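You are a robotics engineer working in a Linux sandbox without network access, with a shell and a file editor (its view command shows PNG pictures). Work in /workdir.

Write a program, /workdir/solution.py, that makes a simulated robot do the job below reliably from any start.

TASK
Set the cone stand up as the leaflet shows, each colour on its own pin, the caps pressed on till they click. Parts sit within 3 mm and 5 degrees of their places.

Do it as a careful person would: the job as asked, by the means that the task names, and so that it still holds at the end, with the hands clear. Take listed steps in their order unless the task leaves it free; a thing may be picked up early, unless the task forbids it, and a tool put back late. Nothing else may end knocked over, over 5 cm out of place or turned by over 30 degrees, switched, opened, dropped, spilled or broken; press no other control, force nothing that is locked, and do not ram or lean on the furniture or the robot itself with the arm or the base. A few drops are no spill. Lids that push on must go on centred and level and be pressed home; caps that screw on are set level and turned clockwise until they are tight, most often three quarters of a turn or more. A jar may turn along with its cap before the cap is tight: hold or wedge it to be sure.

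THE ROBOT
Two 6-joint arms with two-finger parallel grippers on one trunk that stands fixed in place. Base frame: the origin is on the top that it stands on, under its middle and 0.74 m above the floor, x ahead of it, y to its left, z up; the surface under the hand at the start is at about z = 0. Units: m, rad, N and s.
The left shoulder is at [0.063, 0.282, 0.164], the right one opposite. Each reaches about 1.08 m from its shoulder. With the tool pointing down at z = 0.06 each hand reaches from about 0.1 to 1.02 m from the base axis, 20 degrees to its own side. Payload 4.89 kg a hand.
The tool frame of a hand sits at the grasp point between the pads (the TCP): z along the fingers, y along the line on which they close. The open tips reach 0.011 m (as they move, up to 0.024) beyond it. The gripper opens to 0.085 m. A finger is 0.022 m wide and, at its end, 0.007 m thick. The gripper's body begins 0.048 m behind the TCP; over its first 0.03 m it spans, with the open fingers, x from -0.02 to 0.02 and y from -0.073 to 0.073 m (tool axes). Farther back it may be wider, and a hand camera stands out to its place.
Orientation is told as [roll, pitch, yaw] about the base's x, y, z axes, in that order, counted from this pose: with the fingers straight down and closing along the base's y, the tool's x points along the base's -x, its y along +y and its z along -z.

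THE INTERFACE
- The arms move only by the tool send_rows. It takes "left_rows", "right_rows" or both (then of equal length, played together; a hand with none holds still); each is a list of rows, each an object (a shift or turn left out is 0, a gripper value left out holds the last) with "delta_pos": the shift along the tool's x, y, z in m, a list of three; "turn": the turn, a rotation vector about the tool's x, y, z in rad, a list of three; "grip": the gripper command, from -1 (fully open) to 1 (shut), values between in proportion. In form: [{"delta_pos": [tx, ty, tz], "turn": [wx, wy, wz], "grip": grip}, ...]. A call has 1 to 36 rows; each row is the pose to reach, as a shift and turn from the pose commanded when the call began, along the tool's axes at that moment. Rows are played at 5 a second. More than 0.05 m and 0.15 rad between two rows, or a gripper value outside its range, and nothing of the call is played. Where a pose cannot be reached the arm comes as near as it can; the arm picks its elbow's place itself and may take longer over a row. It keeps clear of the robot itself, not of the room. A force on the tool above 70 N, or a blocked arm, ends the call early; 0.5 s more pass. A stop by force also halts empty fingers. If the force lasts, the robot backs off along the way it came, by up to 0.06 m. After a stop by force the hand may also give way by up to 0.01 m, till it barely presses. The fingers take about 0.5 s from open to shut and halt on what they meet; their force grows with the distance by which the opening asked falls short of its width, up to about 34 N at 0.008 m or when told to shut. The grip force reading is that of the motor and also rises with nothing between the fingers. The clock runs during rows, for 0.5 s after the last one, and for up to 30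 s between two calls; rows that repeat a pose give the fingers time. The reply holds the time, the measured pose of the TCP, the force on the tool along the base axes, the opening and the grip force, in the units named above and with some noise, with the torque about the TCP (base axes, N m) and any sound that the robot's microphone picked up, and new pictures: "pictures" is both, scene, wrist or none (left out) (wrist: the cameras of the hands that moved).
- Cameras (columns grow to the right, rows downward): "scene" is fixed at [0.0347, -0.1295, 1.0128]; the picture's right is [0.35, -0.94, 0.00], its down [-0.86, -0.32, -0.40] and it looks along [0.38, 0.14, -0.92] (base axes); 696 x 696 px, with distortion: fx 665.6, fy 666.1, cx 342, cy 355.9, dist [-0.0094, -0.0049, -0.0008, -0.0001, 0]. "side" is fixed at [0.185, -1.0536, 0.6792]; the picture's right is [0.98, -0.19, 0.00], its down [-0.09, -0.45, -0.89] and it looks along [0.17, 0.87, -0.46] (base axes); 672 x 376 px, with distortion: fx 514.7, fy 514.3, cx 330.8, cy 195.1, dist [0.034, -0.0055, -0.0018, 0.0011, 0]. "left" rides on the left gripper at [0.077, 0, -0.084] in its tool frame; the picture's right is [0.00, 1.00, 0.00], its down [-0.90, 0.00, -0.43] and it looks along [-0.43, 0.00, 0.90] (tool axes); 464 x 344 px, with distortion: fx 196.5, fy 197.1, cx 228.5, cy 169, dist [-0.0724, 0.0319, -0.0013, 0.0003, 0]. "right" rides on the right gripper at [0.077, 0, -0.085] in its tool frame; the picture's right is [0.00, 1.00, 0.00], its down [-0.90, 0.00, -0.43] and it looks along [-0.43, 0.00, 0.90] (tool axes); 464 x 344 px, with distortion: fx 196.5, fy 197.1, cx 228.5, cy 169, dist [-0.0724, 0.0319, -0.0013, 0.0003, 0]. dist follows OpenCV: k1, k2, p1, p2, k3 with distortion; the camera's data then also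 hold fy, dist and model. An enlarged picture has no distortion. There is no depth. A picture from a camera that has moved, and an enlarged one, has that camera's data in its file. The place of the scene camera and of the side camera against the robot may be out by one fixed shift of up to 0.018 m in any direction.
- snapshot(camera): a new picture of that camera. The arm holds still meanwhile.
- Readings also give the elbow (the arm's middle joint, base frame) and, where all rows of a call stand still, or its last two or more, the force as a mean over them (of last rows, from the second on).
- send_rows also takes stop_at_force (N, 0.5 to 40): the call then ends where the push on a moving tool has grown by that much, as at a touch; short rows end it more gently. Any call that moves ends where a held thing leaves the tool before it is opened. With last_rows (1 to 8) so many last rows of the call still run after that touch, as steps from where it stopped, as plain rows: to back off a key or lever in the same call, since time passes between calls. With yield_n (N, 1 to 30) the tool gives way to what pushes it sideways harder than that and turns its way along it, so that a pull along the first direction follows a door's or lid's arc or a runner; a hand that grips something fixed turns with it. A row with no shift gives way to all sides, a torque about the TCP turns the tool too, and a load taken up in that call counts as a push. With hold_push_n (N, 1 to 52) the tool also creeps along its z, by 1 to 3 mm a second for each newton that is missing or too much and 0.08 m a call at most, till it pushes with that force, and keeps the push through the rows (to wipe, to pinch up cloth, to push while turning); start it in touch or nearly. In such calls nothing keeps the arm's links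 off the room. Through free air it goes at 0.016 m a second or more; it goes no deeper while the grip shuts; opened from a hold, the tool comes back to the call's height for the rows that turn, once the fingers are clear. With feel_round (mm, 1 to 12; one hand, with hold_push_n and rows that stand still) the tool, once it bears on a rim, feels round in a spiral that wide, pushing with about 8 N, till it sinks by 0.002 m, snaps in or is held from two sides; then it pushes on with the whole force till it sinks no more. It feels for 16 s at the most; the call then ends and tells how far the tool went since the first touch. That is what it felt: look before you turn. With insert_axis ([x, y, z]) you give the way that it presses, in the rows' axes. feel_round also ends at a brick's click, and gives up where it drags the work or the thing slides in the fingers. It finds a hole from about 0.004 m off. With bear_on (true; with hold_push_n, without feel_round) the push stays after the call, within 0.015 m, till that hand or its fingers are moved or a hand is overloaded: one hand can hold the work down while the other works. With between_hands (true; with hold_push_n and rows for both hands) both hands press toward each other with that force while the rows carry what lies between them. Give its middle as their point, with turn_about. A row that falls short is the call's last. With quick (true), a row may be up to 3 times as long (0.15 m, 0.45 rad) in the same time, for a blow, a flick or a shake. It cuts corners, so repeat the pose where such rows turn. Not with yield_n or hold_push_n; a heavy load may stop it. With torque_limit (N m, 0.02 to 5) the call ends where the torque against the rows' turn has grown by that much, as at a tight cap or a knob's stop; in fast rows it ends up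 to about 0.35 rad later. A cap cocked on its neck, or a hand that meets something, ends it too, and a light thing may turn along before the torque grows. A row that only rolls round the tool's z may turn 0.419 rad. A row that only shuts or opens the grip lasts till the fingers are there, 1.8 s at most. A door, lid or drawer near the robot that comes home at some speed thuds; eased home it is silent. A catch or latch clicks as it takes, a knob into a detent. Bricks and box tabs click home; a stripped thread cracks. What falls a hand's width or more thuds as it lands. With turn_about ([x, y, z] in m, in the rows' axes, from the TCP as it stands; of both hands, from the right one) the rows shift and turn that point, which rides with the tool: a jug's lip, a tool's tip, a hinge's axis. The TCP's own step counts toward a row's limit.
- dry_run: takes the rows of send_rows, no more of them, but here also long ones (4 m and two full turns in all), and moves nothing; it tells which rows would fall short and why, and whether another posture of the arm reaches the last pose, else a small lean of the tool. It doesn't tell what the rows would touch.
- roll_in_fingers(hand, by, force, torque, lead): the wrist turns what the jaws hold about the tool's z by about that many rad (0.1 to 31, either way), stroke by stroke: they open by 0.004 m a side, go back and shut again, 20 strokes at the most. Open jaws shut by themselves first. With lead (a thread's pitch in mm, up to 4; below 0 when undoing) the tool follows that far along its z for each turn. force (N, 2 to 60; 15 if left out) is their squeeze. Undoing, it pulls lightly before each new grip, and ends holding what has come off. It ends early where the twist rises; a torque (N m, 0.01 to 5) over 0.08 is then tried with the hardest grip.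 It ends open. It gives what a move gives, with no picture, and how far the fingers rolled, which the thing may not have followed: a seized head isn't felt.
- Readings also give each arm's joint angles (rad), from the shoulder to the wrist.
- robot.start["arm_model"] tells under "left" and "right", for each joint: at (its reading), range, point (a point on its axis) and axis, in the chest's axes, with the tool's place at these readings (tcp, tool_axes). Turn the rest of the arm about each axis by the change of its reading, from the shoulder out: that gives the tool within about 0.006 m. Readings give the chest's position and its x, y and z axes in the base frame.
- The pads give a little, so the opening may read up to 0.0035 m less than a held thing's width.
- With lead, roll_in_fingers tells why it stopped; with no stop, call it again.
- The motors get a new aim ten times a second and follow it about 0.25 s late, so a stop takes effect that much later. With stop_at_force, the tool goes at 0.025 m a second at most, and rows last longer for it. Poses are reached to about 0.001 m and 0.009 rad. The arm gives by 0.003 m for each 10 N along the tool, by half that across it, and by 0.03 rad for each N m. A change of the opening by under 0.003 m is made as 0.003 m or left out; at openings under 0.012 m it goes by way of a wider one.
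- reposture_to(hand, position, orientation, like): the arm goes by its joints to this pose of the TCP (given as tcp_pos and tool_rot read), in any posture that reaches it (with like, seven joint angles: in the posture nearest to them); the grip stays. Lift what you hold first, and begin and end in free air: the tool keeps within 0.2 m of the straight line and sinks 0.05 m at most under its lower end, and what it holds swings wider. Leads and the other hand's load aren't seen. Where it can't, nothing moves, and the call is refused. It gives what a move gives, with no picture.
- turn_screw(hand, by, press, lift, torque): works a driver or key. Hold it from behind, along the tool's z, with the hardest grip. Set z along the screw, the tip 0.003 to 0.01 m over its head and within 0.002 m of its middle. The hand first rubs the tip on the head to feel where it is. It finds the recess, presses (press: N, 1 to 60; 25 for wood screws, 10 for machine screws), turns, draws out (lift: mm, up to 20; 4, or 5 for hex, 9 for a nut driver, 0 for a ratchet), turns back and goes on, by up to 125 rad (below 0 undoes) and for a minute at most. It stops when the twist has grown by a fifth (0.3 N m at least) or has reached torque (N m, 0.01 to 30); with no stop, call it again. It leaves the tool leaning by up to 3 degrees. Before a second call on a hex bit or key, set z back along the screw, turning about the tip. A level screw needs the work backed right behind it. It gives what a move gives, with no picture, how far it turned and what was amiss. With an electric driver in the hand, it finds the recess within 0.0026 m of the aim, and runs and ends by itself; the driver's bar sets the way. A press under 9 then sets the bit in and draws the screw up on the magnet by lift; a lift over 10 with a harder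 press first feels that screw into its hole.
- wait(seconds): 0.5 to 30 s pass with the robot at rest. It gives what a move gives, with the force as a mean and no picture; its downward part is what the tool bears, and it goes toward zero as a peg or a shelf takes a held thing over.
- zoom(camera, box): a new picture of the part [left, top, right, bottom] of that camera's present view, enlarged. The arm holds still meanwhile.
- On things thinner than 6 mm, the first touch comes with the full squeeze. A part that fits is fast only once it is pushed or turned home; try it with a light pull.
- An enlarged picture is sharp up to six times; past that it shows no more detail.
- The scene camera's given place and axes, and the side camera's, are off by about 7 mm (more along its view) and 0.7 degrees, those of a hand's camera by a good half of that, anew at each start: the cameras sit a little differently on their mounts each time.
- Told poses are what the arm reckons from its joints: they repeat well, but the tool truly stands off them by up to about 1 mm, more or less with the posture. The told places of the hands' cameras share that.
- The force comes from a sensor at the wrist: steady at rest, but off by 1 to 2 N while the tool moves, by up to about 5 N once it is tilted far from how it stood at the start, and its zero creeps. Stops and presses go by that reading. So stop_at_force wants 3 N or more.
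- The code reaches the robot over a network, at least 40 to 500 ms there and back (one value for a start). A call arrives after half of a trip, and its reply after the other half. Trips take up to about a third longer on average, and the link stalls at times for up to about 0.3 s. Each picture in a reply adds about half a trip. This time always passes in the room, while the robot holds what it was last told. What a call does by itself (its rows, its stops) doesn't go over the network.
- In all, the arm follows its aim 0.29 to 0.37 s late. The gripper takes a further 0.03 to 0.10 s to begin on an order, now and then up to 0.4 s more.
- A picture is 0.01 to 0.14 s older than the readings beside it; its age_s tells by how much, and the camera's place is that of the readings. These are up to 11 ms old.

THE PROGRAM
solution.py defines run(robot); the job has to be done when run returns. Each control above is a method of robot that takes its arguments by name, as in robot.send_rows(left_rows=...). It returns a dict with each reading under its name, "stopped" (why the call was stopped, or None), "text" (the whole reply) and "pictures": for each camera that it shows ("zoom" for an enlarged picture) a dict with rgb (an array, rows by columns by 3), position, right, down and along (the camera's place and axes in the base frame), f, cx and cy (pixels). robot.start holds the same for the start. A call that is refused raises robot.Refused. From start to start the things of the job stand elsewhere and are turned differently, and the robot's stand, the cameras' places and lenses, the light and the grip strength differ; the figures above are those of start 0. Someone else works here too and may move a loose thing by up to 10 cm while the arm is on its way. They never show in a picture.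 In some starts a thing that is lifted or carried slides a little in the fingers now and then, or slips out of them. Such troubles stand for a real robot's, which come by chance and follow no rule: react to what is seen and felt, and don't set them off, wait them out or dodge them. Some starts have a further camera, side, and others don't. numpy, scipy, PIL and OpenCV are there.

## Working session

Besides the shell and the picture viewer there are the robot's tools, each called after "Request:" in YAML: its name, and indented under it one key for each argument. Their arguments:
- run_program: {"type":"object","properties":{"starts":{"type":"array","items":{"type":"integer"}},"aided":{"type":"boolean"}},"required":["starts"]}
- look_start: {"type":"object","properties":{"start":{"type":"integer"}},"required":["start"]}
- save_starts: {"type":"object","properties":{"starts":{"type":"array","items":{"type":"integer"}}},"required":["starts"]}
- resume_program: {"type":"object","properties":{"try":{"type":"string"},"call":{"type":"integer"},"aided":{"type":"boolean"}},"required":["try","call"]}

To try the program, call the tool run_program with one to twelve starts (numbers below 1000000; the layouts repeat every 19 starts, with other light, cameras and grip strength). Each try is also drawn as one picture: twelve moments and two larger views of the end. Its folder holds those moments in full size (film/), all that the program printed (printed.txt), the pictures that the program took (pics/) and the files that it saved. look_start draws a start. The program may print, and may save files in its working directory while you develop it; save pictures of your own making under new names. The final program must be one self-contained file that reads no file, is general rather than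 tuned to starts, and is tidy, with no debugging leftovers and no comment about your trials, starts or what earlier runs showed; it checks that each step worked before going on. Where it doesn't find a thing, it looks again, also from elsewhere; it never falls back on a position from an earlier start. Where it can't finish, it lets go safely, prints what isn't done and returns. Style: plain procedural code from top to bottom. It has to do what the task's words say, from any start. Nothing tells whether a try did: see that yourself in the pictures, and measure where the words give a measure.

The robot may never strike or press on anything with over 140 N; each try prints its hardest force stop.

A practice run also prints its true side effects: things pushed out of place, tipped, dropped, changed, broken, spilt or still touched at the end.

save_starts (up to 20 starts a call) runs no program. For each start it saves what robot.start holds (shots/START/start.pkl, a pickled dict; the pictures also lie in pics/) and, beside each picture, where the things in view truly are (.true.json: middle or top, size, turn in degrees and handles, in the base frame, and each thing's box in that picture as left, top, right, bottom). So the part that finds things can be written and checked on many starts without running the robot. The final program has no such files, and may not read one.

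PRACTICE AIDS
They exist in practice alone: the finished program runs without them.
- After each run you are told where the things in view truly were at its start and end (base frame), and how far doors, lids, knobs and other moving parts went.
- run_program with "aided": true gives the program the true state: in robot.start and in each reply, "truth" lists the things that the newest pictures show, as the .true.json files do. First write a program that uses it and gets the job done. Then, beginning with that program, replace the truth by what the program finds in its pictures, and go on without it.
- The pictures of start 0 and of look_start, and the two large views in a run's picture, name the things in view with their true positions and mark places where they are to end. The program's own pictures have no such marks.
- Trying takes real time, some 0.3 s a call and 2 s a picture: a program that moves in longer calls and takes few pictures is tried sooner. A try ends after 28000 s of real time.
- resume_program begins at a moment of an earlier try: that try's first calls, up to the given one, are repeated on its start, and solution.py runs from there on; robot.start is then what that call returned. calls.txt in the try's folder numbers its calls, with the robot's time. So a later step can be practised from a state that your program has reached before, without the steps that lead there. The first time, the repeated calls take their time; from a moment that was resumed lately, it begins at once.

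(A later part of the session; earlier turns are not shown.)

```bash
cd /workdir && wc -l src/* && cat src/00_head.py src/10_geometry.py src/20_shapes.py src/30_parts.py
```

```text
   23 src/00_head.py
   86 src/10_geometry.py
  141 src/20_shapes.py
  117 src/30_parts.py
  194 src/40_arm.py
  187 src/45_motion.py
  287 src/50_vision.py
  150 src/55_search.py
  190 src/60_looking.py
  149 src/65_planning.py
  247 src/70_handling.py
   64 src/80_run.py
 1835 total
"""Assembles the cone stand as its leaflet shows: holders, cones, caps, mast, guide.

The hand cameras survey the table and are calibrated on the stand's base. Every part is
measured by matching the edges of its model, both before it is taken and again in the hand,
is lowered into place under a force limit, and is looked at once more after it is let go.
"""
import itertools

import cv2
import numpy as np
from scipy.linalg import block_diag
from scipy.spatial import cKDTree
from scipy.spatial.transform import Rotation

HANDS = ("left", "right")
OTHER = {"left": "right", "right": "left"}
SIDE = {"left": 1, "right": -1}


class Setback(Exception):
    """A step did not work out and may be tried again."""


# ---------------------------------------------------------------- geometry

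UP = np.array([0.0, 0.0, 1.0])
TOOL_DOWN = np.diag([-1.0, 1.0, -1.0])
TWELVE_WAYS = np.arange(12) * np.pi / 6


def pose(position=(0, 0, 0), rotation=None):
    """A 4 x 4 pose."""
    out = np.eye(4)
    out[:3, 3] = position
    if rotation is not None:
        out[:3, :3] = rotation
    return out


def turn(vector):
    return cv2.Rodrigues(np.asarray(vector, float))[0]


def turn_vector(rotation):
    return Rotation.from_matrix(rotation).as_rotvec()


def nudge(six):
    """The pose made of a shift and a rotation vector."""
    return pose(six[:3], turn(six[3:]))


def inverse(frame):
    return pose(-frame[:3, :3].T @ frame[:3, 3], frame[:3, :3].T)


def place(frame, points):
    """Points of a frame, told in its parent's axes."""
    return np.asarray(points, float) @ frame[:3, :3].T + frame[:3, 3]


def shifted(frame, shift):
    return pose(frame[:3, 3] + shift, frame[:3, :3])


def unit(vectors):
    return vectors / np.maximum(np.linalg.norm(vectors, axis=-1, keepdims=True), 1e-12)


def angle_between(first, second):
    return float(np.arccos(np.clip(unit(first) @ unit(second), -1, 1)))


def heading(vector):
    return float(np.arctan2(vector[1], vector[0]))


def wrap(angle, period=2 * np.pi):
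    return (angle + period / 2) % period - period / 2


def flat_pose(x, y, yaw=0.0, z=0.0):
    return pose((x, y, z), turn(UP * yaw))


def tool_rotation(yaw, lean=0.0):
    """Fingers down, turned by yaw; a positive lean lifts the camera over the fingers."""
    return turn(UP * yaw) @ TOOL_DOWN @ turn((0, lean, 0))


def aligning(source, target):
    """The shortest rotation that takes one direction to another."""
    axis = np.cross(source, target)
    if np.linalg.norm(axis) < 1e-9:
        axis = np.cross(source, np.roll(source, 1) + (0.1, 0.2, 0.3))
    return turn(unit(axis) * angle_between(source, target))


def between(first, second, share):
    spin = turn_vector(first[:3, :3].T @ second[:3, :3])
    return pose(first[:3, 3] + share * (second[:3, 3] - first[:3, 3]), first[:3, :3] @ turn(spin * share))


def gap(first, second):
    """Distance and angle between two poses."""
    return (float(np.linalg.norm(first[:3, 3] - second[:3, 3])),
            float(np.linalg.norm(turn_vector(first[:3, :3].T @ second[:3, :3]))))


# ---------------------------------------------------------------- shapes

def box(one, other, rounding=0.0):
    """A solid box between two corners, given in mm."""
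    low, high = np.minimum(one, other) / 1000, np.maximum(one, other) / 1000
    return {"kind": "box", "centre": (low + high) / 2, "half": (high - low) / 2, "rounding": rounding / 1000,
            "planes": np.vstack([np.c_[np.eye(3), high], np.c_[-np.eye(3), -low]]),
            "corners": np.array(list(itertools.product(*zip(low, high))))}


def lathe(profile, at=(0, 0)):
    """A convex solid of revolution from (radius, height) pairs, bottom to top, in mm."""
    profile, centre = np.array(profile) / 1000, np.r_[at, 0] / 1000
    angles = np.linspace(0, 2 * np.pi, 20, endpoint=False)
    planes = [[0, 0, -1, -profile[0, 1]], [0, 0, 1, profile[-1, 1]]]
    for (r0, z0), (r1, z1) in zip(profile, profile[1:]):
        outward, upward = unit(np.array([z1 - z0, r0 - r1]))
        normals = np.c_[outward * np.cos(angles), outward * np.sin(angles), np.full(20, upward)]
        planes.extend(np.c_[normals, normals @ centre + 0.987 * outward * r0 + upward * z0])
    corners = [centre + (r * np.cos(a), r * np.sin(a), z) for r, z in profile for a in angles]
    return {"kind": "lathe", "centre": centre, "profile": profile,
            "planes": np.array(planes), "corners": np.array(corners)}


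def filler(shape):
    """A solid that takes up room but whose edges are not matched in pictures."""
    return dict(shape, kind="filler")


def hole(centre, radius, square=False, facing=1):
    """The rim of a hole in a face that looks along z (facing 1) or against it (-1), in mm."""
    return {"kind": "hole", "centre": np.array(centre) / 1000, "radius": radius / 1000,
            "square": square, "facing": facing}


def spread(length, step):
    """Evenly spread shares of a length, clear of its ends."""
    count = int(np.clip(length / step, 3, 240))
    return (np.arange(count) + 0.5) / count


def ring(radius, step):
    angles = 2 * np.pi * spread(2 * np.pi * radius + 8 * step, step)
    return (np.c_[np.cos(angles), np.sin(angles), 0 * angles],
            np.c_[-np.sin(angles), np.cos(angles), 0 * angles])


def box_edges(shape, eye, step):
    """Outline of a box seen from eye; a sharp box also shows its inner edges."""
    half, rounding, axes = shape["half"], shape["rounding"], np.eye(3)
    for along, sign_a, sign_b in itertools.product(range(3), (-1, 1), (-1, 1)):
        a, b = (along + 1) % 3, (along + 2) % 3
        seen = int(sign_a * eye[a] > half[a] - rounding) + int(sign_b * eye[b] > half[b] - rounding)
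        if seen == 0 or (seen == 2 and rounding):
            continue
        corner = sign_a * (half[a] - rounding) * axes[a] + sign_b * (half[b] - rounding) * axes[b]
        outward = unit(np.cross(axes[along], eye - corner))
        outward = outward * np.sign(outward @ (sign_a * axes[a] + sign_b * axes[b]))
        length = 2 * (half[along] - 1.5 * rounding)
        points = corner + rounding * outward + np.outer((spread(length, step) - 0.5) * length, axes[along])
        yield points, np.tile(axes[along], (len(points), 1))


def lathe_edges(shape, eye, step):
    """Rims and flanks of a solid of revolution seen from eye."""
    profile = shape["profile"]
    slopes = np.diff(profile, axis=0)
    normals = np.vstack([[0, -1], unit(np.c_[slopes[:, 1], -slopes[:, 0]]), [0, 1]])
    for index, (radius, height) in enumerate(profile):
        outward, tangents = ring(radius, step)
        points = radius * outward + height * UP
        seen = [np.sum((n[0] * outward + n[1] * UP) * (eye - points), axis=1) > 0
                for n in normals[index:index + 2]]
        keep = (seen[0] | seen[1]) if normals[index] @ normals[index + 1] < 0.92 else (seen[0] ^ seen[1])
        yield points[keep], tangents[keep]
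    for (r0, z0), (r1, z1), (outward, upward) in zip(profile, profile[1:], normals[1:]):
        cosine = (r0 * outward - upward * (eye[2] - z0)) / (outward * np.hypot(*eye[:2]) + 1e-12)
        if abs(cosine) < 1:
            for angle in heading(eye) + np.arccos(cosine) * np.array([-1, 1]):
                side = np.array([np.cos(angle), np.sin(angle), 0])
                start, end = r0 * side + z0 * UP, r1 * side + z1 * UP
                shares = spread(np.linalg.norm(end - start), step)
                yield start + np.outer(shares, end - start), np.tile(unit(end - start), (len(shares), 1))


def hole_edges(shape, eye, step):
    radius = shape["radius"]
    if eye[2] * shape["facing"] < 0.25 * np.linalg.norm(eye):
        return
    if not shape["square"]:
        outward, tangents = ring(radius, step)
        yield radius * outward, tangents
        return
    shares = (spread(4 * radius, step) - 0.5) * 1.5 * radius
    for outward in np.array([(1, 0, 0), (0, 1, 0), (-1, 0, 0), (0, -1, 0)], float):
        tangent = np.cross(UP, outward)
        yield radius * outward + np.outer(shares, tangent), np.tile(tangent, (len(shares), 1))


EDGE_MAKERS = {"box": box_edges, "lathe": lathe_edges, "hole": hole_edges, "filler": lambda *_: ()}


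def solids(model):
    return [shape for shape in model if shape["kind"] != "hole"]


def corners_of(model):
    return np.vstack([shape["corners"] for shape in solids(model)])


def distance_to(model, points):
    """A lower bound on how far points are from a model, in its frame; below 0 inside it."""
    return np.min([(points @ shape["planes"][:, :3].T - shape["planes"][:, 3]).max(axis=-1)
                   for shape in solids(model)], axis=0)


def hidden_by(model, eye, points, margin):
    """Which points lie behind a model, grown by margin, as seen from eye (all in its frame)."""
    hidden = np.zeros(len(points), bool)
    for shape in solids(model):
        normals, offsets = shape["planes"][:, :3], shape["planes"][:, 3] + margin
        rate = (points - eye) @ normals.T
        meet = (offsets - normals @ eye) / np.where(np.abs(rate) < 1e-12, 1e-12, rate)
        hidden |= np.where(rate < 0, meet, 0).max(axis=1).clip(0) < np.where(rate >= 0, meet, 1).min(axis=1).clip(None, 1)
    return hidden


def model_edges(model, eye, step):
    """Points and tangents of the edges that a model shows to eye."""
    points, tangents = [np.zeros((0, 3))], [np.zeros((0, 3))]
    for shape in model:
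        found = list(EDGE_MAKERS[shape["kind"]](shape, eye - shape["centre"], step))
        if found:
            own = np.vstack([edge[0] for edge in found]) + shape["centre"]
            others = [other for other in model if other is not shape and other["kind"] != "filler"]
            keep = ~hidden_by(others, eye, own, -0.0003)
            points.append(own[keep])
            tangents.append(np.vstack([edge[1] for edge in found])[keep])
    return np.vstack(points), np.vstack(tangents)


# ---------------------------------------------------------------- the parts

PINS = [(-82, -18), (0, -18), (82, -18)]
SOCKET = (0, 44)
PLATE_TOP = 0.018
CONE_ORDER = ("red", "teal", "yellow")

# Each part's z is up once assembled, with the origin in the middle of its underside.
MODELS = {
    "base": [box((-125, -65, 0), (125, 65, 18), 4), box((-13, 31, 13), (13, 57, 58), 1.1),
             hole(SOCKET + (57.8,), 6.37, square=True)]
            + [lathe([(3, 18), (3, 142.5), (1.35, 146)], pin) for pin in PINS],
    "leaflet": [box((-210, 0, 0), (210, 1, 301), 0.4), filler(box((-210, 1, 0), (210, 60, 301))),
                filler(box((-210, 60, 30), (210, 170, 160)))],
    "holder": [lathe([(25, 0), (25, 4)]), lathe([(20.5, 4), (16, 37.8), (14, 41)]),
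               hole((0, 0, 41), 3.5), hole((0, 0, 0), 4.5, facing=-1)],
    "cone": [lathe([(24.5, 0), (23.5, 9)]), lathe([(26.3, 9), (29.3, 13.3), (20.4, 98), (12, 102.3)]),
             lathe([(12, 102.3), (10.5, 113.2)]), hole((0, 0, 113.2), 6.85), hole((0, 0, 0), 21, facing=-1)],
    "cap": [lathe([(16, 0), (16, 10), (13, 13.6)]), hole((0, 0, 0), 4.2, facing=-1)],
    "mast": [box((-6, -6, 0), (6, 6, 250), 1.1)],
    "guide": [box((-95, -12.5, 25.2), (95, 12.5, 30.8), 1.4), box((-12.6, -12.6, 0), (12.6, 12.6, 27), 1.3),
              hole((0, 0, 0.2), 6.37, square=True, facing=-1)]
             + [filler(box((x - 6, -1.5, 30), (x + 6, 1.5, 43))) for x in (-82, 0, 82)],
}
MIDDLES = {kind: (corners_of(model[:2]).min(axis=0) + corners_of(model[:2]).max(axis=0)) / 2
           for kind, model in MODELS.items()}

# Spheres (x, y, z, radius in mm) that enclose a part while it is carried.
LOAD_SPHERES = {
    "holder": [(0, 0, 8, 27), (0, 0, 26, 22)],
    "cone": [(0, 0, 15, 32), (0, 0, 45, 30), (0, 0, 75, 27), (0, 0, 97, 22)],
    "cap": [(0, 0, 6, 18)],
    "mast": [(0, 0, z, 11) for z in np.linspace(5, 245, 17)],
    "guide": [(x, 0, 30, 17) for x in np.linspace(-86, 86, 11)] + [(0, 0, 10, 21)],
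}


def symmetries(kind):
    """Poses in a part's frame that leave it looking the same."""
    count = {"mast": 4, "guide": 2}.get(kind, 24)
    spins = [flat_pose(0, 0, 2 * np.pi * index / count) for index in range(count)]
    if kind == "mast":
        spins += [pose((0, 0, 0.25), turn((np.pi, 0, 0))) @ spin for spin in spins]
    return spins


def resting(kind, rotation):
    """The pose of a part that rests on the table, turned so, with its middle over the origin."""
    middle = rotation @ MIDDLES[kind]
    return pose((-middle[0], -middle[1], -(corners_of(MODELS[kind]) @ rotation[2]).min()), rotation)


def lying(kind, degrees, axis=(0, 1, 0)):
    return resting(kind, turn(np.radians(degrees) * np.array(axis)))


# The ways in which each part can rest, the usual one first.
RESTS = {
    "base": [pose()],
    "leaflet": [pose((0, -0.0965, 0), turn((-np.radians(30), 0, 0)))],
    "holder": [lying("holder", 0), lying("holder", 180), lying("holder", 105)],
    "cone": [lying("cone", 0), lying("cone", 96)],
    "cap": [lying("cap", 0), lying("cap", 180), lying("cap", 90)],
    "mast": [lying("mast", 90)],
    "guide": [lying("guide", 0), lying("guide", 90, (1, 0, 0)), lying("guide", 17),
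              lying("guide", 132, (1, 0, 0))],
}

# The robot's own camera post.
POST = [lathe([(58, 0), (58, 90)], (-10, 0)), box((-110, -30, 85), (74, 30, 118)),
        box((-70, -25, 110), (12, 25, 220)), box((-110, -25, 220), (-15, 25, 400)),
        box((-220, -25, 400), (-55, 25, 720)), box((-230, -80, 700), (-20, 80, 900))]


def new_part(kind, colour):
    return {"kind": kind, "colour": colour, "model": MODELS[kind], "pose": None, "last_seen": None,
            "sought": False, "hand": None, "grip": None, "width": None, "direct": False, "bound_for": None,
            "seat": None, "pressed": False}


def name_of(part):
    return f"{part['colour']} cone" if part["kind"] == "cone" else part["kind"]


def middle_of(part, at=None):
    return place(part["pose"] if at is None else at, MIDDLES[part["kind"]])


def known(job, without=()):
    """Everything whose place is known."""
    return [part for part in job["parts"] if part["pose"] is not None and all(part is not p for p in without)]


def load_of(job, hand):
    return next((part for part in job["parts"] if part["hand"] == hand), None)


def lose(part):
    """Notes that a part is no longer where it was."""
    part.update(last_seen=middle_of(part), hand=None, seat=None, pose=None, pressed=False, sought=False)


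def riders(job, part, at):
    """The parts that are fitted to a part, each with where it would be if that part were at a pose."""
    return [(other, at @ inverse(part["pose"]) @ other["pose"])
            for other in known(job) if other["seat"] and part is job["base"]]


def set_pose(job, part, at):
    """Notes where a part is; what is fitted to it goes along."""
    for other, moved in riders(job, part, at):
        other["pose"] = moved
    if part["hand"]:
        part["grip"] = inverse(tool(job, part["hand"])) @ at
    part["pose"] = at
```

```bash
cd /workdir && cat src/40_arm.py src/45_motion.py
```

```text
# ---------------------------------------------------------------- the arms and the room they need

SHOULDER_HEIGHT, SHOULDER_OFFSET, WRIST_OFFSET = 0.164, 0.138, 0.134
UPPER_ARM, FOREARM, WRIST_LINK, HAND_LENGTH = 0.425, 0.392, 0.100, 0.242
JOINT_RANGES = np.array([(-2.9, 2.9), (-1.6, 1.9), (0.35, 2.75), (-1.05, 4.65), (0.3, 2.84), (-2.95, 2.95)])
FULLY_OPEN = 0.085

# An arm's spheres run from its foot to its load; these are the indices at which its sections begin.
SHOULDER, ELBOW, WRIST, HAND, LOAD = 3, 16, 35, 39, 69
BLOCKED = 1000.0


def tool(job, hand):
    state = job["state"]
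    rotation = Rotation.from_euler("xyz", state[f"{hand}_tool_rot"]).as_matrix()
    return pose(state[f"{hand}_tcp_pos"], rotation @ TOOL_DOWN)


def opening_of(job, hand):
    return float(np.clip(job["state"][f"{hand}_gripper_width"], 0, FULLY_OPEN))


def finger_tip(opening):
    """How far the tips reach beyond the TCP."""
    return 0.024 - 0.057 + np.sqrt(0.057 ** 2 - (opening / 2 - 0.006) ** 2)


def gripper_model(opening):
    """What the hand's own camera sees of the gripper."""
    half, tip = 500 * opening, 1000 * finger_tip(opening)
    model = [box((-19, -44, -72), (19, 44, -47))]
    for side in (-1, 1):
        model += [box((-11, side * half, tip - 39), (11, side * (half + 8), tip)),
                  box((-8, side * half, tip - 39), (8, side * (half + 14), tip - 5)),
                  box((-15, side * (half - 1), -72), (15, side * 76, tip - 37)),
                  box((-19, side * (half / 2 - 1), -72), (19, side * (half + 10), tip - 58))]
    return model


def hand_spheres(opening, load=None, grip=None):
    """Rows of x, y, z and radius in the tool's frame; the first twelve are the finger pads."""
    half, tip = 500 * opening, 1000 * finger_tip(opening)
    spheres = [(x, side * (half + y), tip - z, radius) for side in (-1, 1) for x in (-6, 6)
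               for y, z, radius in ((4, 4, 5.5), (6.5, 14, 7.5), (6.5, 28, 7.5))]
    for side in (-1, 1):
        near = np.array([0, side * (half + 23), tip - 51])
        far = np.array([0, side * 57, -68 - 20 * (opening / FULLY_OPEN) ** 2])
        spheres += [(*(near + share * (far - near)), 14) for share in (0, 0.5, 1)]
        spheres += [(0, side * (half + 8), tip - 45, 14), (0, side * 22, -72, 23)]
    spheres += [(0, 0, -68, 22), (-42, 0, -95, 22), (-42, 0, -108, 22), (81, 0, -99, 20), (55, 0, -114, 10)]
    spheres += [(0, 0, -z, 44) for z in (122, 150, 180)]
    spheres = np.array(spheres, float) / 1000
    if load is not None:
        carried = np.array(LOAD_SPHERES[load["kind"]], float) / 1000
        spheres = np.vstack([spheres, np.c_[place(grip, carried[:, :3]), carried[:, 3]]])
    return spheres


def level_axes(azimuth):
    ahead = np.c_[np.cos(azimuth), np.sin(azimuth), 0 * azimuth]
    return ahead, np.cross(UP, ahead)


def joints_for(job, hand, tools):
    """Joint angles, elbow up, for tool poses; NaN out of reach."""
    tools = np.asarray(tools).reshape(-1, 4, 4)
    along, across = tools[:, :3, 2], tools[:, :3, 0]
    out = tools[:, :3, 3] - HAND_LENGTH * along - job["feet"][hand] - SHOULDER_HEIGHT * UP
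    with np.errstate(invalid="ignore"):
        azimuth = np.arctan2(out[:, 1], out[:, 0]) + SIDE[hand] * np.arcsin(WRIST_OFFSET / np.hypot(*out.T[:2]))
        ahead, left = level_axes(azimuth)
        link = unit(np.cross(along, left))
        forward, upward = np.sum((out - WRIST_LINK * link) * ahead, axis=1), (out - WRIST_LINK * link)[:, 2]
        bend = np.arccos((forward ** 2 + upward ** 2 - UPPER_ARM ** 2 - FOREARM ** 2) / (2 * UPPER_ARM * FOREARM))
    lift = np.arctan2(forward, upward) - np.arctan2(FOREARM * np.sin(bend), UPPER_ARM + FOREARM * np.cos(bend))
    pitch = np.arctan2(-link[:, 2], np.sum(link * ahead, axis=1))
    roll = np.arctan2(np.sum(np.cross(-link, across) * along, axis=1), -np.sum(link * across, axis=1))
    return np.c_[azimuth, lift, bend, lift + bend - pitch, np.arccos(np.sum(along * left, axis=1).clip(-1, 1)), roll]


def arm_chain(job, hand, joints):
    """For rows of joint angles: the tool poses, and centres and radii of spheres from foot to wrist."""
    azimuth, lift, bend, nod, swivel, roll = np.atleast_2d(joints).T[:, :, None]
    ahead, left = level_axes(azimuth[:, 0])
    inward = -SIDE[hand] * left
    link = np.cos(lift + bend - nod) * ahead - np.sin(lift + bend - nod) * UP
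    along = np.cos(swivel) * left + np.sin(swivel) * np.cross(left, link)
    across = -np.cos(roll) * link - np.sin(roll) * np.cross(along, link)
    shoulder = job["feet"][hand] + SHOULDER_HEIGHT * UP + 0 * ahead
    elbow = shoulder + UPPER_ARM * (np.sin(lift) * ahead + np.cos(lift) * UP)
    cuff = elbow + FOREARM * (np.sin(lift + bend) * ahead + np.cos(lift + bend) * UP)
    wrist = cuff + WRIST_OFFSET * inward + WRIST_LINK * link
    tools = np.tile(np.eye(4), (len(wrist), 1, 1))
    tools[:, :3] = np.stack([across, np.cross(along, across), along, wrist + HAND_LENGTH * along], axis=-1)

    stretches = [(shoulder - 0.134 * UP, shoulder, 3, 0.075),
                 (shoulder + 0.07 * inward, shoulder + 0.16 * inward, 4, 0.064),
                 (shoulder + SHOULDER_OFFSET * inward, elbow + SHOULDER_OFFSET * inward, 9, 0.056),
                 (elbow + 0.16 * inward, elbow, 5, 0.066), (elbow, cuff, 10, 0.048),
                 (cuff - 0.005 * inward, cuff + WRIST_OFFSET * inward, 4, 0.05),
                 (wrist - 0.115 * link, wrist - 0.05 * link, 2, 0.052),
                 (wrist - 0.015 * along, wrist + 0.03 * along, 2, 0.052)]
    centres = [first + share * (last - first) for first, last, count, _ in stretches
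               for share in np.linspace(0, 1, count)]
    radii = [radius for _, _, count, radius in stretches for _ in range(count)]
    return tools, np.stack(centres, axis=1), np.array(radii)


def arm_spheres(job, hand, joints, own=None):
    """Centres and radii of the spheres round an arm; own, if given, are those of its hand and load."""
    if own is None:
        load = load_of(job, hand)
        own = hand_spheres(opening_of(job, hand), load, load and load["grip"])
    tools, centres, radii = arm_chain(job, hand, joints)
    in_room = np.einsum("nij,kj->nki", tools[:, :3, :3], own[:, :3]) + tools[:, None, :3, 3]
    return np.nan_to_num(np.concatenate([centres, in_room], axis=1), nan=-9.0), np.r_[radii, own[:, 3]]


def standing_spheres(job, hand):
    centres, radii = arm_spheres(job, hand, joints_for(job, hand, tool(job, hand)))
    return centres[0], radii


def sphere_gaps(centres, radii, other_centres, other_radii):
    """For each posture, the least gap between two sets of spheres."""
    squares = (np.sum(centres ** 2, axis=-1)[..., None] + np.sum(other_centres ** 2, axis=-1)[..., None, :]
               - 2 * centres @ np.swapaxes(other_centres, -1, -2))
    return (np.sqrt(squares.clip(0)) - radii[:, None] - other_radii).min(axis=(1, 2))


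def model_gaps(model, at, centres, radii):
    """For each posture, the least gap between its spheres and a model."""
    local = place(inverse(at), centres)
    corners = corners_of(model)
    gaps = np.linalg.norm(local - local.clip(corners.min(axis=0), corners.max(axis=0)), axis=-1)
    near = gaps - radii < 0.04
    gaps[near] = np.maximum(distance_to(model, local[near]), np.where(gaps[near] > 0, gaps[near], -1))
    return (gaps - radii).min(axis=1)


def room_gaps(job, joints, centres, radii, without=(), landing=None):
    """For each posture, the gaps to the table, the walls, the robot's fixed parts and every thing.

    When landing, on "table" or "stand", the pads may come close to the table and the load may touch that.
    """
    in_range = np.all((joints > JOINT_RANGES[:, 0]) & (joints < JOINT_RANGES[:, 1]), axis=1)
    heights = centres[..., 2] - radii
    heights[:, :SHOULDER] = 1
    if landing:
        heights[:, HAND:HAND + 12] = heights[:, LOAD:] = 1
    moving, sizes = centres[:, SHOULDER:], radii[SHOULDER:]
    gaps = [np.where(in_range, 1.0, -1.0), heights.min(axis=1),
            (job["walls"] - moving[..., :2] - sizes[:, None]).min(axis=(1, 2)),
            model_gaps(POST, pose(), moving, sizes),
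            sphere_gaps(centres[:, WRIST:], radii[WRIST:], centres[:, :ELBOW], radii[:ELBOW]),
            (job["clutter"].query(moving, distance_upper_bound=0.15)[0] - sizes).min(axis=1).clip(0.003, 1)]
    for part in known(job, without):
        if not part["hand"]:
            end = LOAD if landing == "stand" and (part is job["base"] or part["seat"]) else None
            gaps.append(model_gaps(part["model"], part["pose"], centres[:, SHOULDER:end], radii[SHOULDER:end]))
    return np.stack(gaps, axis=1)


def risk(gaps):
    """A cost for each posture that rises as its gaps close, and is very high where one is shut."""
    return np.exp(-gaps.clip(0) / 0.012).sum(axis=-1) + BLOCKED * (gaps.min(axis=-1) < 0.001)


def parkings(job, hand):
    """Postures in which an arm can wait, its hand held high."""
    outward = (0.0, 0.3, -0.3, -0.6, 0.7, 1.1, 1.6, 2.1)
    joints = np.array([(SIDE[hand] * azimuth, lift, bend, lift + bend, np.pi / 2, 0)
                       for lift, bend in ((-0.3, 1.6), (-0.65, 1.6)) for azimuth in outward])
    return joints[room_gaps(job, joints, *arm_spheres(job, hand, joints)).min(axis=1) > 0.005]


def prospects(job, hand, columns, own=None, without=(), landing=None):
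    """For each run of tool poses, its risk with the other arm parked as well as it can be."""
    count = len(columns)
    joints = joints_for(job, hand, columns)
    centres, radii = arm_spheres(job, hand, joints, own)
    gaps = room_gaps(job, joints, centres, radii, without, landing)
    costs = risk(gaps.reshape(count, -1, gaps.shape[1]).min(axis=1))
    steps = np.abs(np.diff(joints.reshape(count, -1, 6), axis=1)).max(axis=(1, 2), initial=0)
    costs += BLOCKED * (steps > 1) + 0.02 * np.nan_to_num(np.abs(joints[:, 5])).reshape(count, -1).max(axis=1)
    open_runs = np.flatnonzero(costs < BLOCKED)
    if len(open_runs):
        centres = centres.reshape(count, -1, *centres.shape[1:])[open_runs][:, [0, -1]].reshape(-1, *centres.shape[1:])
        others, sizes = arm_spheres(job, OTHER[hand], parkings(job, OTHER[hand]))
        apart = [sphere_gaps(centres, radii, other, sizes).reshape(-1, 2).min(axis=1) for other in others]
        costs[open_runs] += risk(np.max(apart, axis=0, initial=0)[:, None] - 0.01)
    return costs


# ---------------------------------------------------------------- moving

def send(job, **rows):
    """Has the robot play rows, and takes in its reply."""
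    try:
        job["state"] = job["robot"].send_rows(**rows)
    except job["robot"].Refused as refusal:
        raise Setback(f"a move was refused: {refusal}") from refusal
    job["sounds"].append(str(job["state"].get("heard", "")))
    for part in job["parts"]:
        if part["hand"]:
            part["pose"] = tool(job, part["hand"]) @ part["grip"]


def rows_to(job, hand, tools):
    """Rows through a run of poses; their turns go on smoothly past half a revolution."""
    rows, spin = [], np.zeros(3)
    for step in inverse(tool(job, hand)) @ np.asarray(tools):
        short = turn_vector(step[:3, :3])
        spin = min(short, short - 2 * np.pi * unit(short), key=lambda vector: np.linalg.norm(vector - spin))
        rows.append({"delta_pos": step[:3, 3].tolist(), "turn": spin.tolist()})
    return {f"{hand}_rows": rows}


def check_load(job, hand):
    load = load_of(job, hand)
    if load and opening_of(job, hand) < load["width"] - 0.008:
        lose(load)
        raise Setback(f"the {name_of(load)} slipped out of the {hand} hand")


def play(job, hand, tools, **options):
    """Runs the tool through poses; tells whether a touch or a block stopped it."""
    most = 36 if options else 24
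    for first in range(0, len(tools), most):
        send(job, **rows_to(job, hand, tools[first:first + most]), **options)
        check_load(job, hand)
        if job["state"]["stopped"]:
            return True
    return False


def line(start, end, step=0.03):
    distance, angle = gap(start, end)
    count = int(max(distance / step, angle / 0.1)) + 1
    return [between(start, end, (index + 1) / count) for index in range(count)]


def glide(job, hand, target):
    """A straight move through free air."""
    if play(job, hand, line(tool(job, hand), target)) or gap(tool(job, hand), target)[0] > 0.008:
        raise Setback(f"the {hand} arm was held up")


def rise(job, hand, height):
    glide(job, hand, shifted(tool(job, hand), height * UP))


def feel_down(job, hand, depth, step, force):
    """Lowers the tool in small steps and tells whether it met that force; it is left unstrained."""
    if depth <= 0:
        return False
    start = tool(job, hand)
    if play(job, hand, line(start, shifted(start, -depth * UP), step), stop_at_force=force):
        return True
    strain = tool(job, hand)[2, 3] - (start[2, 3] - depth)
    if strain > 0.002:
        play(job, hand, [shifted(tool(job, hand), strain * UP)])
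    return False


def settle(job, hand, target, point=(0, 0, 0), tolerance=0.0003):
    """Goes to a pose close by, then shifts until a point of the tool's frame is where it belongs."""
    glide(job, hand, target)
    for _ in range(4):
        miss = place(target, point) - place(tool(job, hand), point)
        if np.linalg.norm(miss) < tolerance:
            break
        glide(job, hand, shifted(tool(job, hand), miss))


def set_opening(job, hand, opening):
    grip = float(np.clip(1 - 2 * opening / FULLY_OPEN, -1, 1))
    send(job, **{f"{hand}_rows": [{"grip": grip}]})


def in_reach(job, hand, tools):
    """Asks the robot whether it could follow a run of poses."""
    chosen = np.unique(np.linspace(len(tools) - 1, 0, 30).astype(int))
    try:
        return "fall short" not in job["robot"].dry_run(**rows_to(job, hand, [tools[index] for index in chosen]))["text"]
    except job["robot"].Refused:
        return False


def swing(job, hand, first, last):
    """Evenly spaced postures from one to another, close enough to be played as rows."""
    joints = np.linspace(first, last, 20)
    tools = arm_chain(job, hand, joints)[0]
    shifts = np.linalg.norm(np.diff(tools[:, :3, 3], axis=0), axis=1)
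    turns = np.linalg.norm(np.diff(tools[:, :3, :3], axis=0), axis=(1, 2)) / np.sqrt(2)
    count = int(max(19 * shifts.max() / 0.04, 19 * turns.max() / 0.12, np.abs(last - first).max() / 0.12)) + 1
    return np.linspace(first, last, count + 1)[1:]


def route_cost(job, hand, legs):
    """The length of a route, weighed by its risk and by how low it sweeps over the table."""
    joints = np.vstack([joints_for(job, hand, tool(job, hand))] + legs)
    joints = np.vstack([np.linspace(first, last, 2, endpoint=False) for first, last in zip(joints, joints[1:])])
    steps = np.abs(np.diff(joints, axis=0, append=joints[-1:])).max(axis=1)
    if not steps.max() < 0.5:
        return np.inf
    centres, radii = arm_spheres(job, hand, joints)
    gaps = np.c_[room_gaps(job, joints, centres, radii),
                 sphere_gaps(centres, radii, *standing_spheres(job, OTHER[hand])) - 0.01]
    gaps = gaps + (0.0015 - gaps[0]).clip(0)
    lowest = (centres[:, HAND:, 2] - radii[HAND:]).min(axis=1)
    sweep = np.linalg.norm(np.diff(centres[:, HAND:, :2], axis=0, append=centres[-1:, HAND:, :2]), axis=-1).max(axis=1)
    hazard = risk(gaps)
    return steps @ (1 + 25 * hazard) + BLOCKED * (hazard.max() >= BLOCKED) + 400 * sweep @ (0.17 - lowest).clip(0)


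def routes(job, hand, goal, vias):
    """Ways to a goal: straight up, swinging across by one of some postures, and straight down."""
    start = tool(job, hand)
    rises = {tuple(round(max(0.0, height - end[2, 3]), 3) for end in (start, goal))
             for height in (0, 0.22, 0.3, 0.38, 0.46, 0.56)}
    for (up, down), via in itertools.product(sorted(rises), vias):
        climb = joints_for(job, hand, line(start, shifted(start, up * UP)))
        drop = joints_for(job, hand, [shifted(goal, down * UP)] + line(shifted(goal, down * UP), goal))
        stops = np.vstack([climb[-1], *via, drop[0]])
        if np.isfinite(stops).all():
            across = [swing(job, hand, first, last) for first, last in zip(stops, stops[1:])]
            yield ([climb] if up else []) + across + ([drop[1:]] if down else [])


def travel(job, hand, goal, onward=()):
    """Takes the tool to a goal by a clear route, if it can go on from there through some more poses."""
    middle = joints_for(job, hand, [tool(job, hand), goal]).mean(axis=0)
    way_back = job["trail"][hand][::-3]
    rated = []
    for vias in ([()], [[parking] for parking in parkings(job, hand)[:4]],
                 [way_back[:count] for count in range(2, len(way_back) + 1, 2)],
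                 [[middle + job["random"].normal(0, 0.45, 6)] for _ in range(25)]):
        rated += [(route_cost(job, hand, legs), legs) for legs in routes(job, hand, goal, vias)]
        rated.sort(key=lambda entry: entry[0])
        if rated and rated[0][0] < 25:
            break
    for cost, legs in rated[:4]:
        postures, legs = np.vstack(legs), [arm_chain(job, hand, leg)[0] for leg in legs]
        if cost < BLOCKED and in_reach(job, hand, [*np.vstack(legs), *onward]):
            job["trail"][hand] = postures
            for leg in legs:
                if play(job, hand, leg) or gap(tool(job, hand), leg[-1])[0] > 0.015:
                    raise Setback(f"the {hand} arm was held up")
            return True
    return False


def make_room(job, hand, tools):
    """Parks the other arm clear of where a hand is to work."""
    other = OTHER[hand]
    postures = parkings(job, other)
    working = arm_spheres(job, hand, joints_for(job, hand, [tools[0], tools[-1]]))
    centres, radii = arm_spheres(job, other, postures)
    apart = np.array([sphere_gaps(*working, parked, radii).min() for parked in centres])
    away = np.abs(postures - joints_for(job, other, tool(job, other))).max(axis=1)
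    merit = apart.clip(None, 0.09) - 0.01 * away - 0.005 * np.abs(postures[:, 0])
    merit -= 0.05 * risk(room_gaps(job, postures, centres, radii))
    for index in np.argsort(-merit)[:4]:
        if apart[index] > 0.01 and (away[index] < 0.05 or travel(job, other, arm_chain(job, other, postures[index])[0][0])):
            return True
    return False


def park(job, hand):
    """Takes a hand up and away from the work; tells whether there was a way."""
    return any(travel(job, hand, goal) for goal in arm_chain(job, hand, parkings(job, hand)[:4])[0])


def go_to(job, hand, tools):
    """Brings a hand to the first of a run of poses; tells whether there was a way."""
    if make_room(job, hand, tools) and travel(job, hand, tools[0], tools[1:]):
        return True
    return park(job, hand) and make_room(job, hand, tools) and travel(job, hand, tools[0], tools[1:])
```

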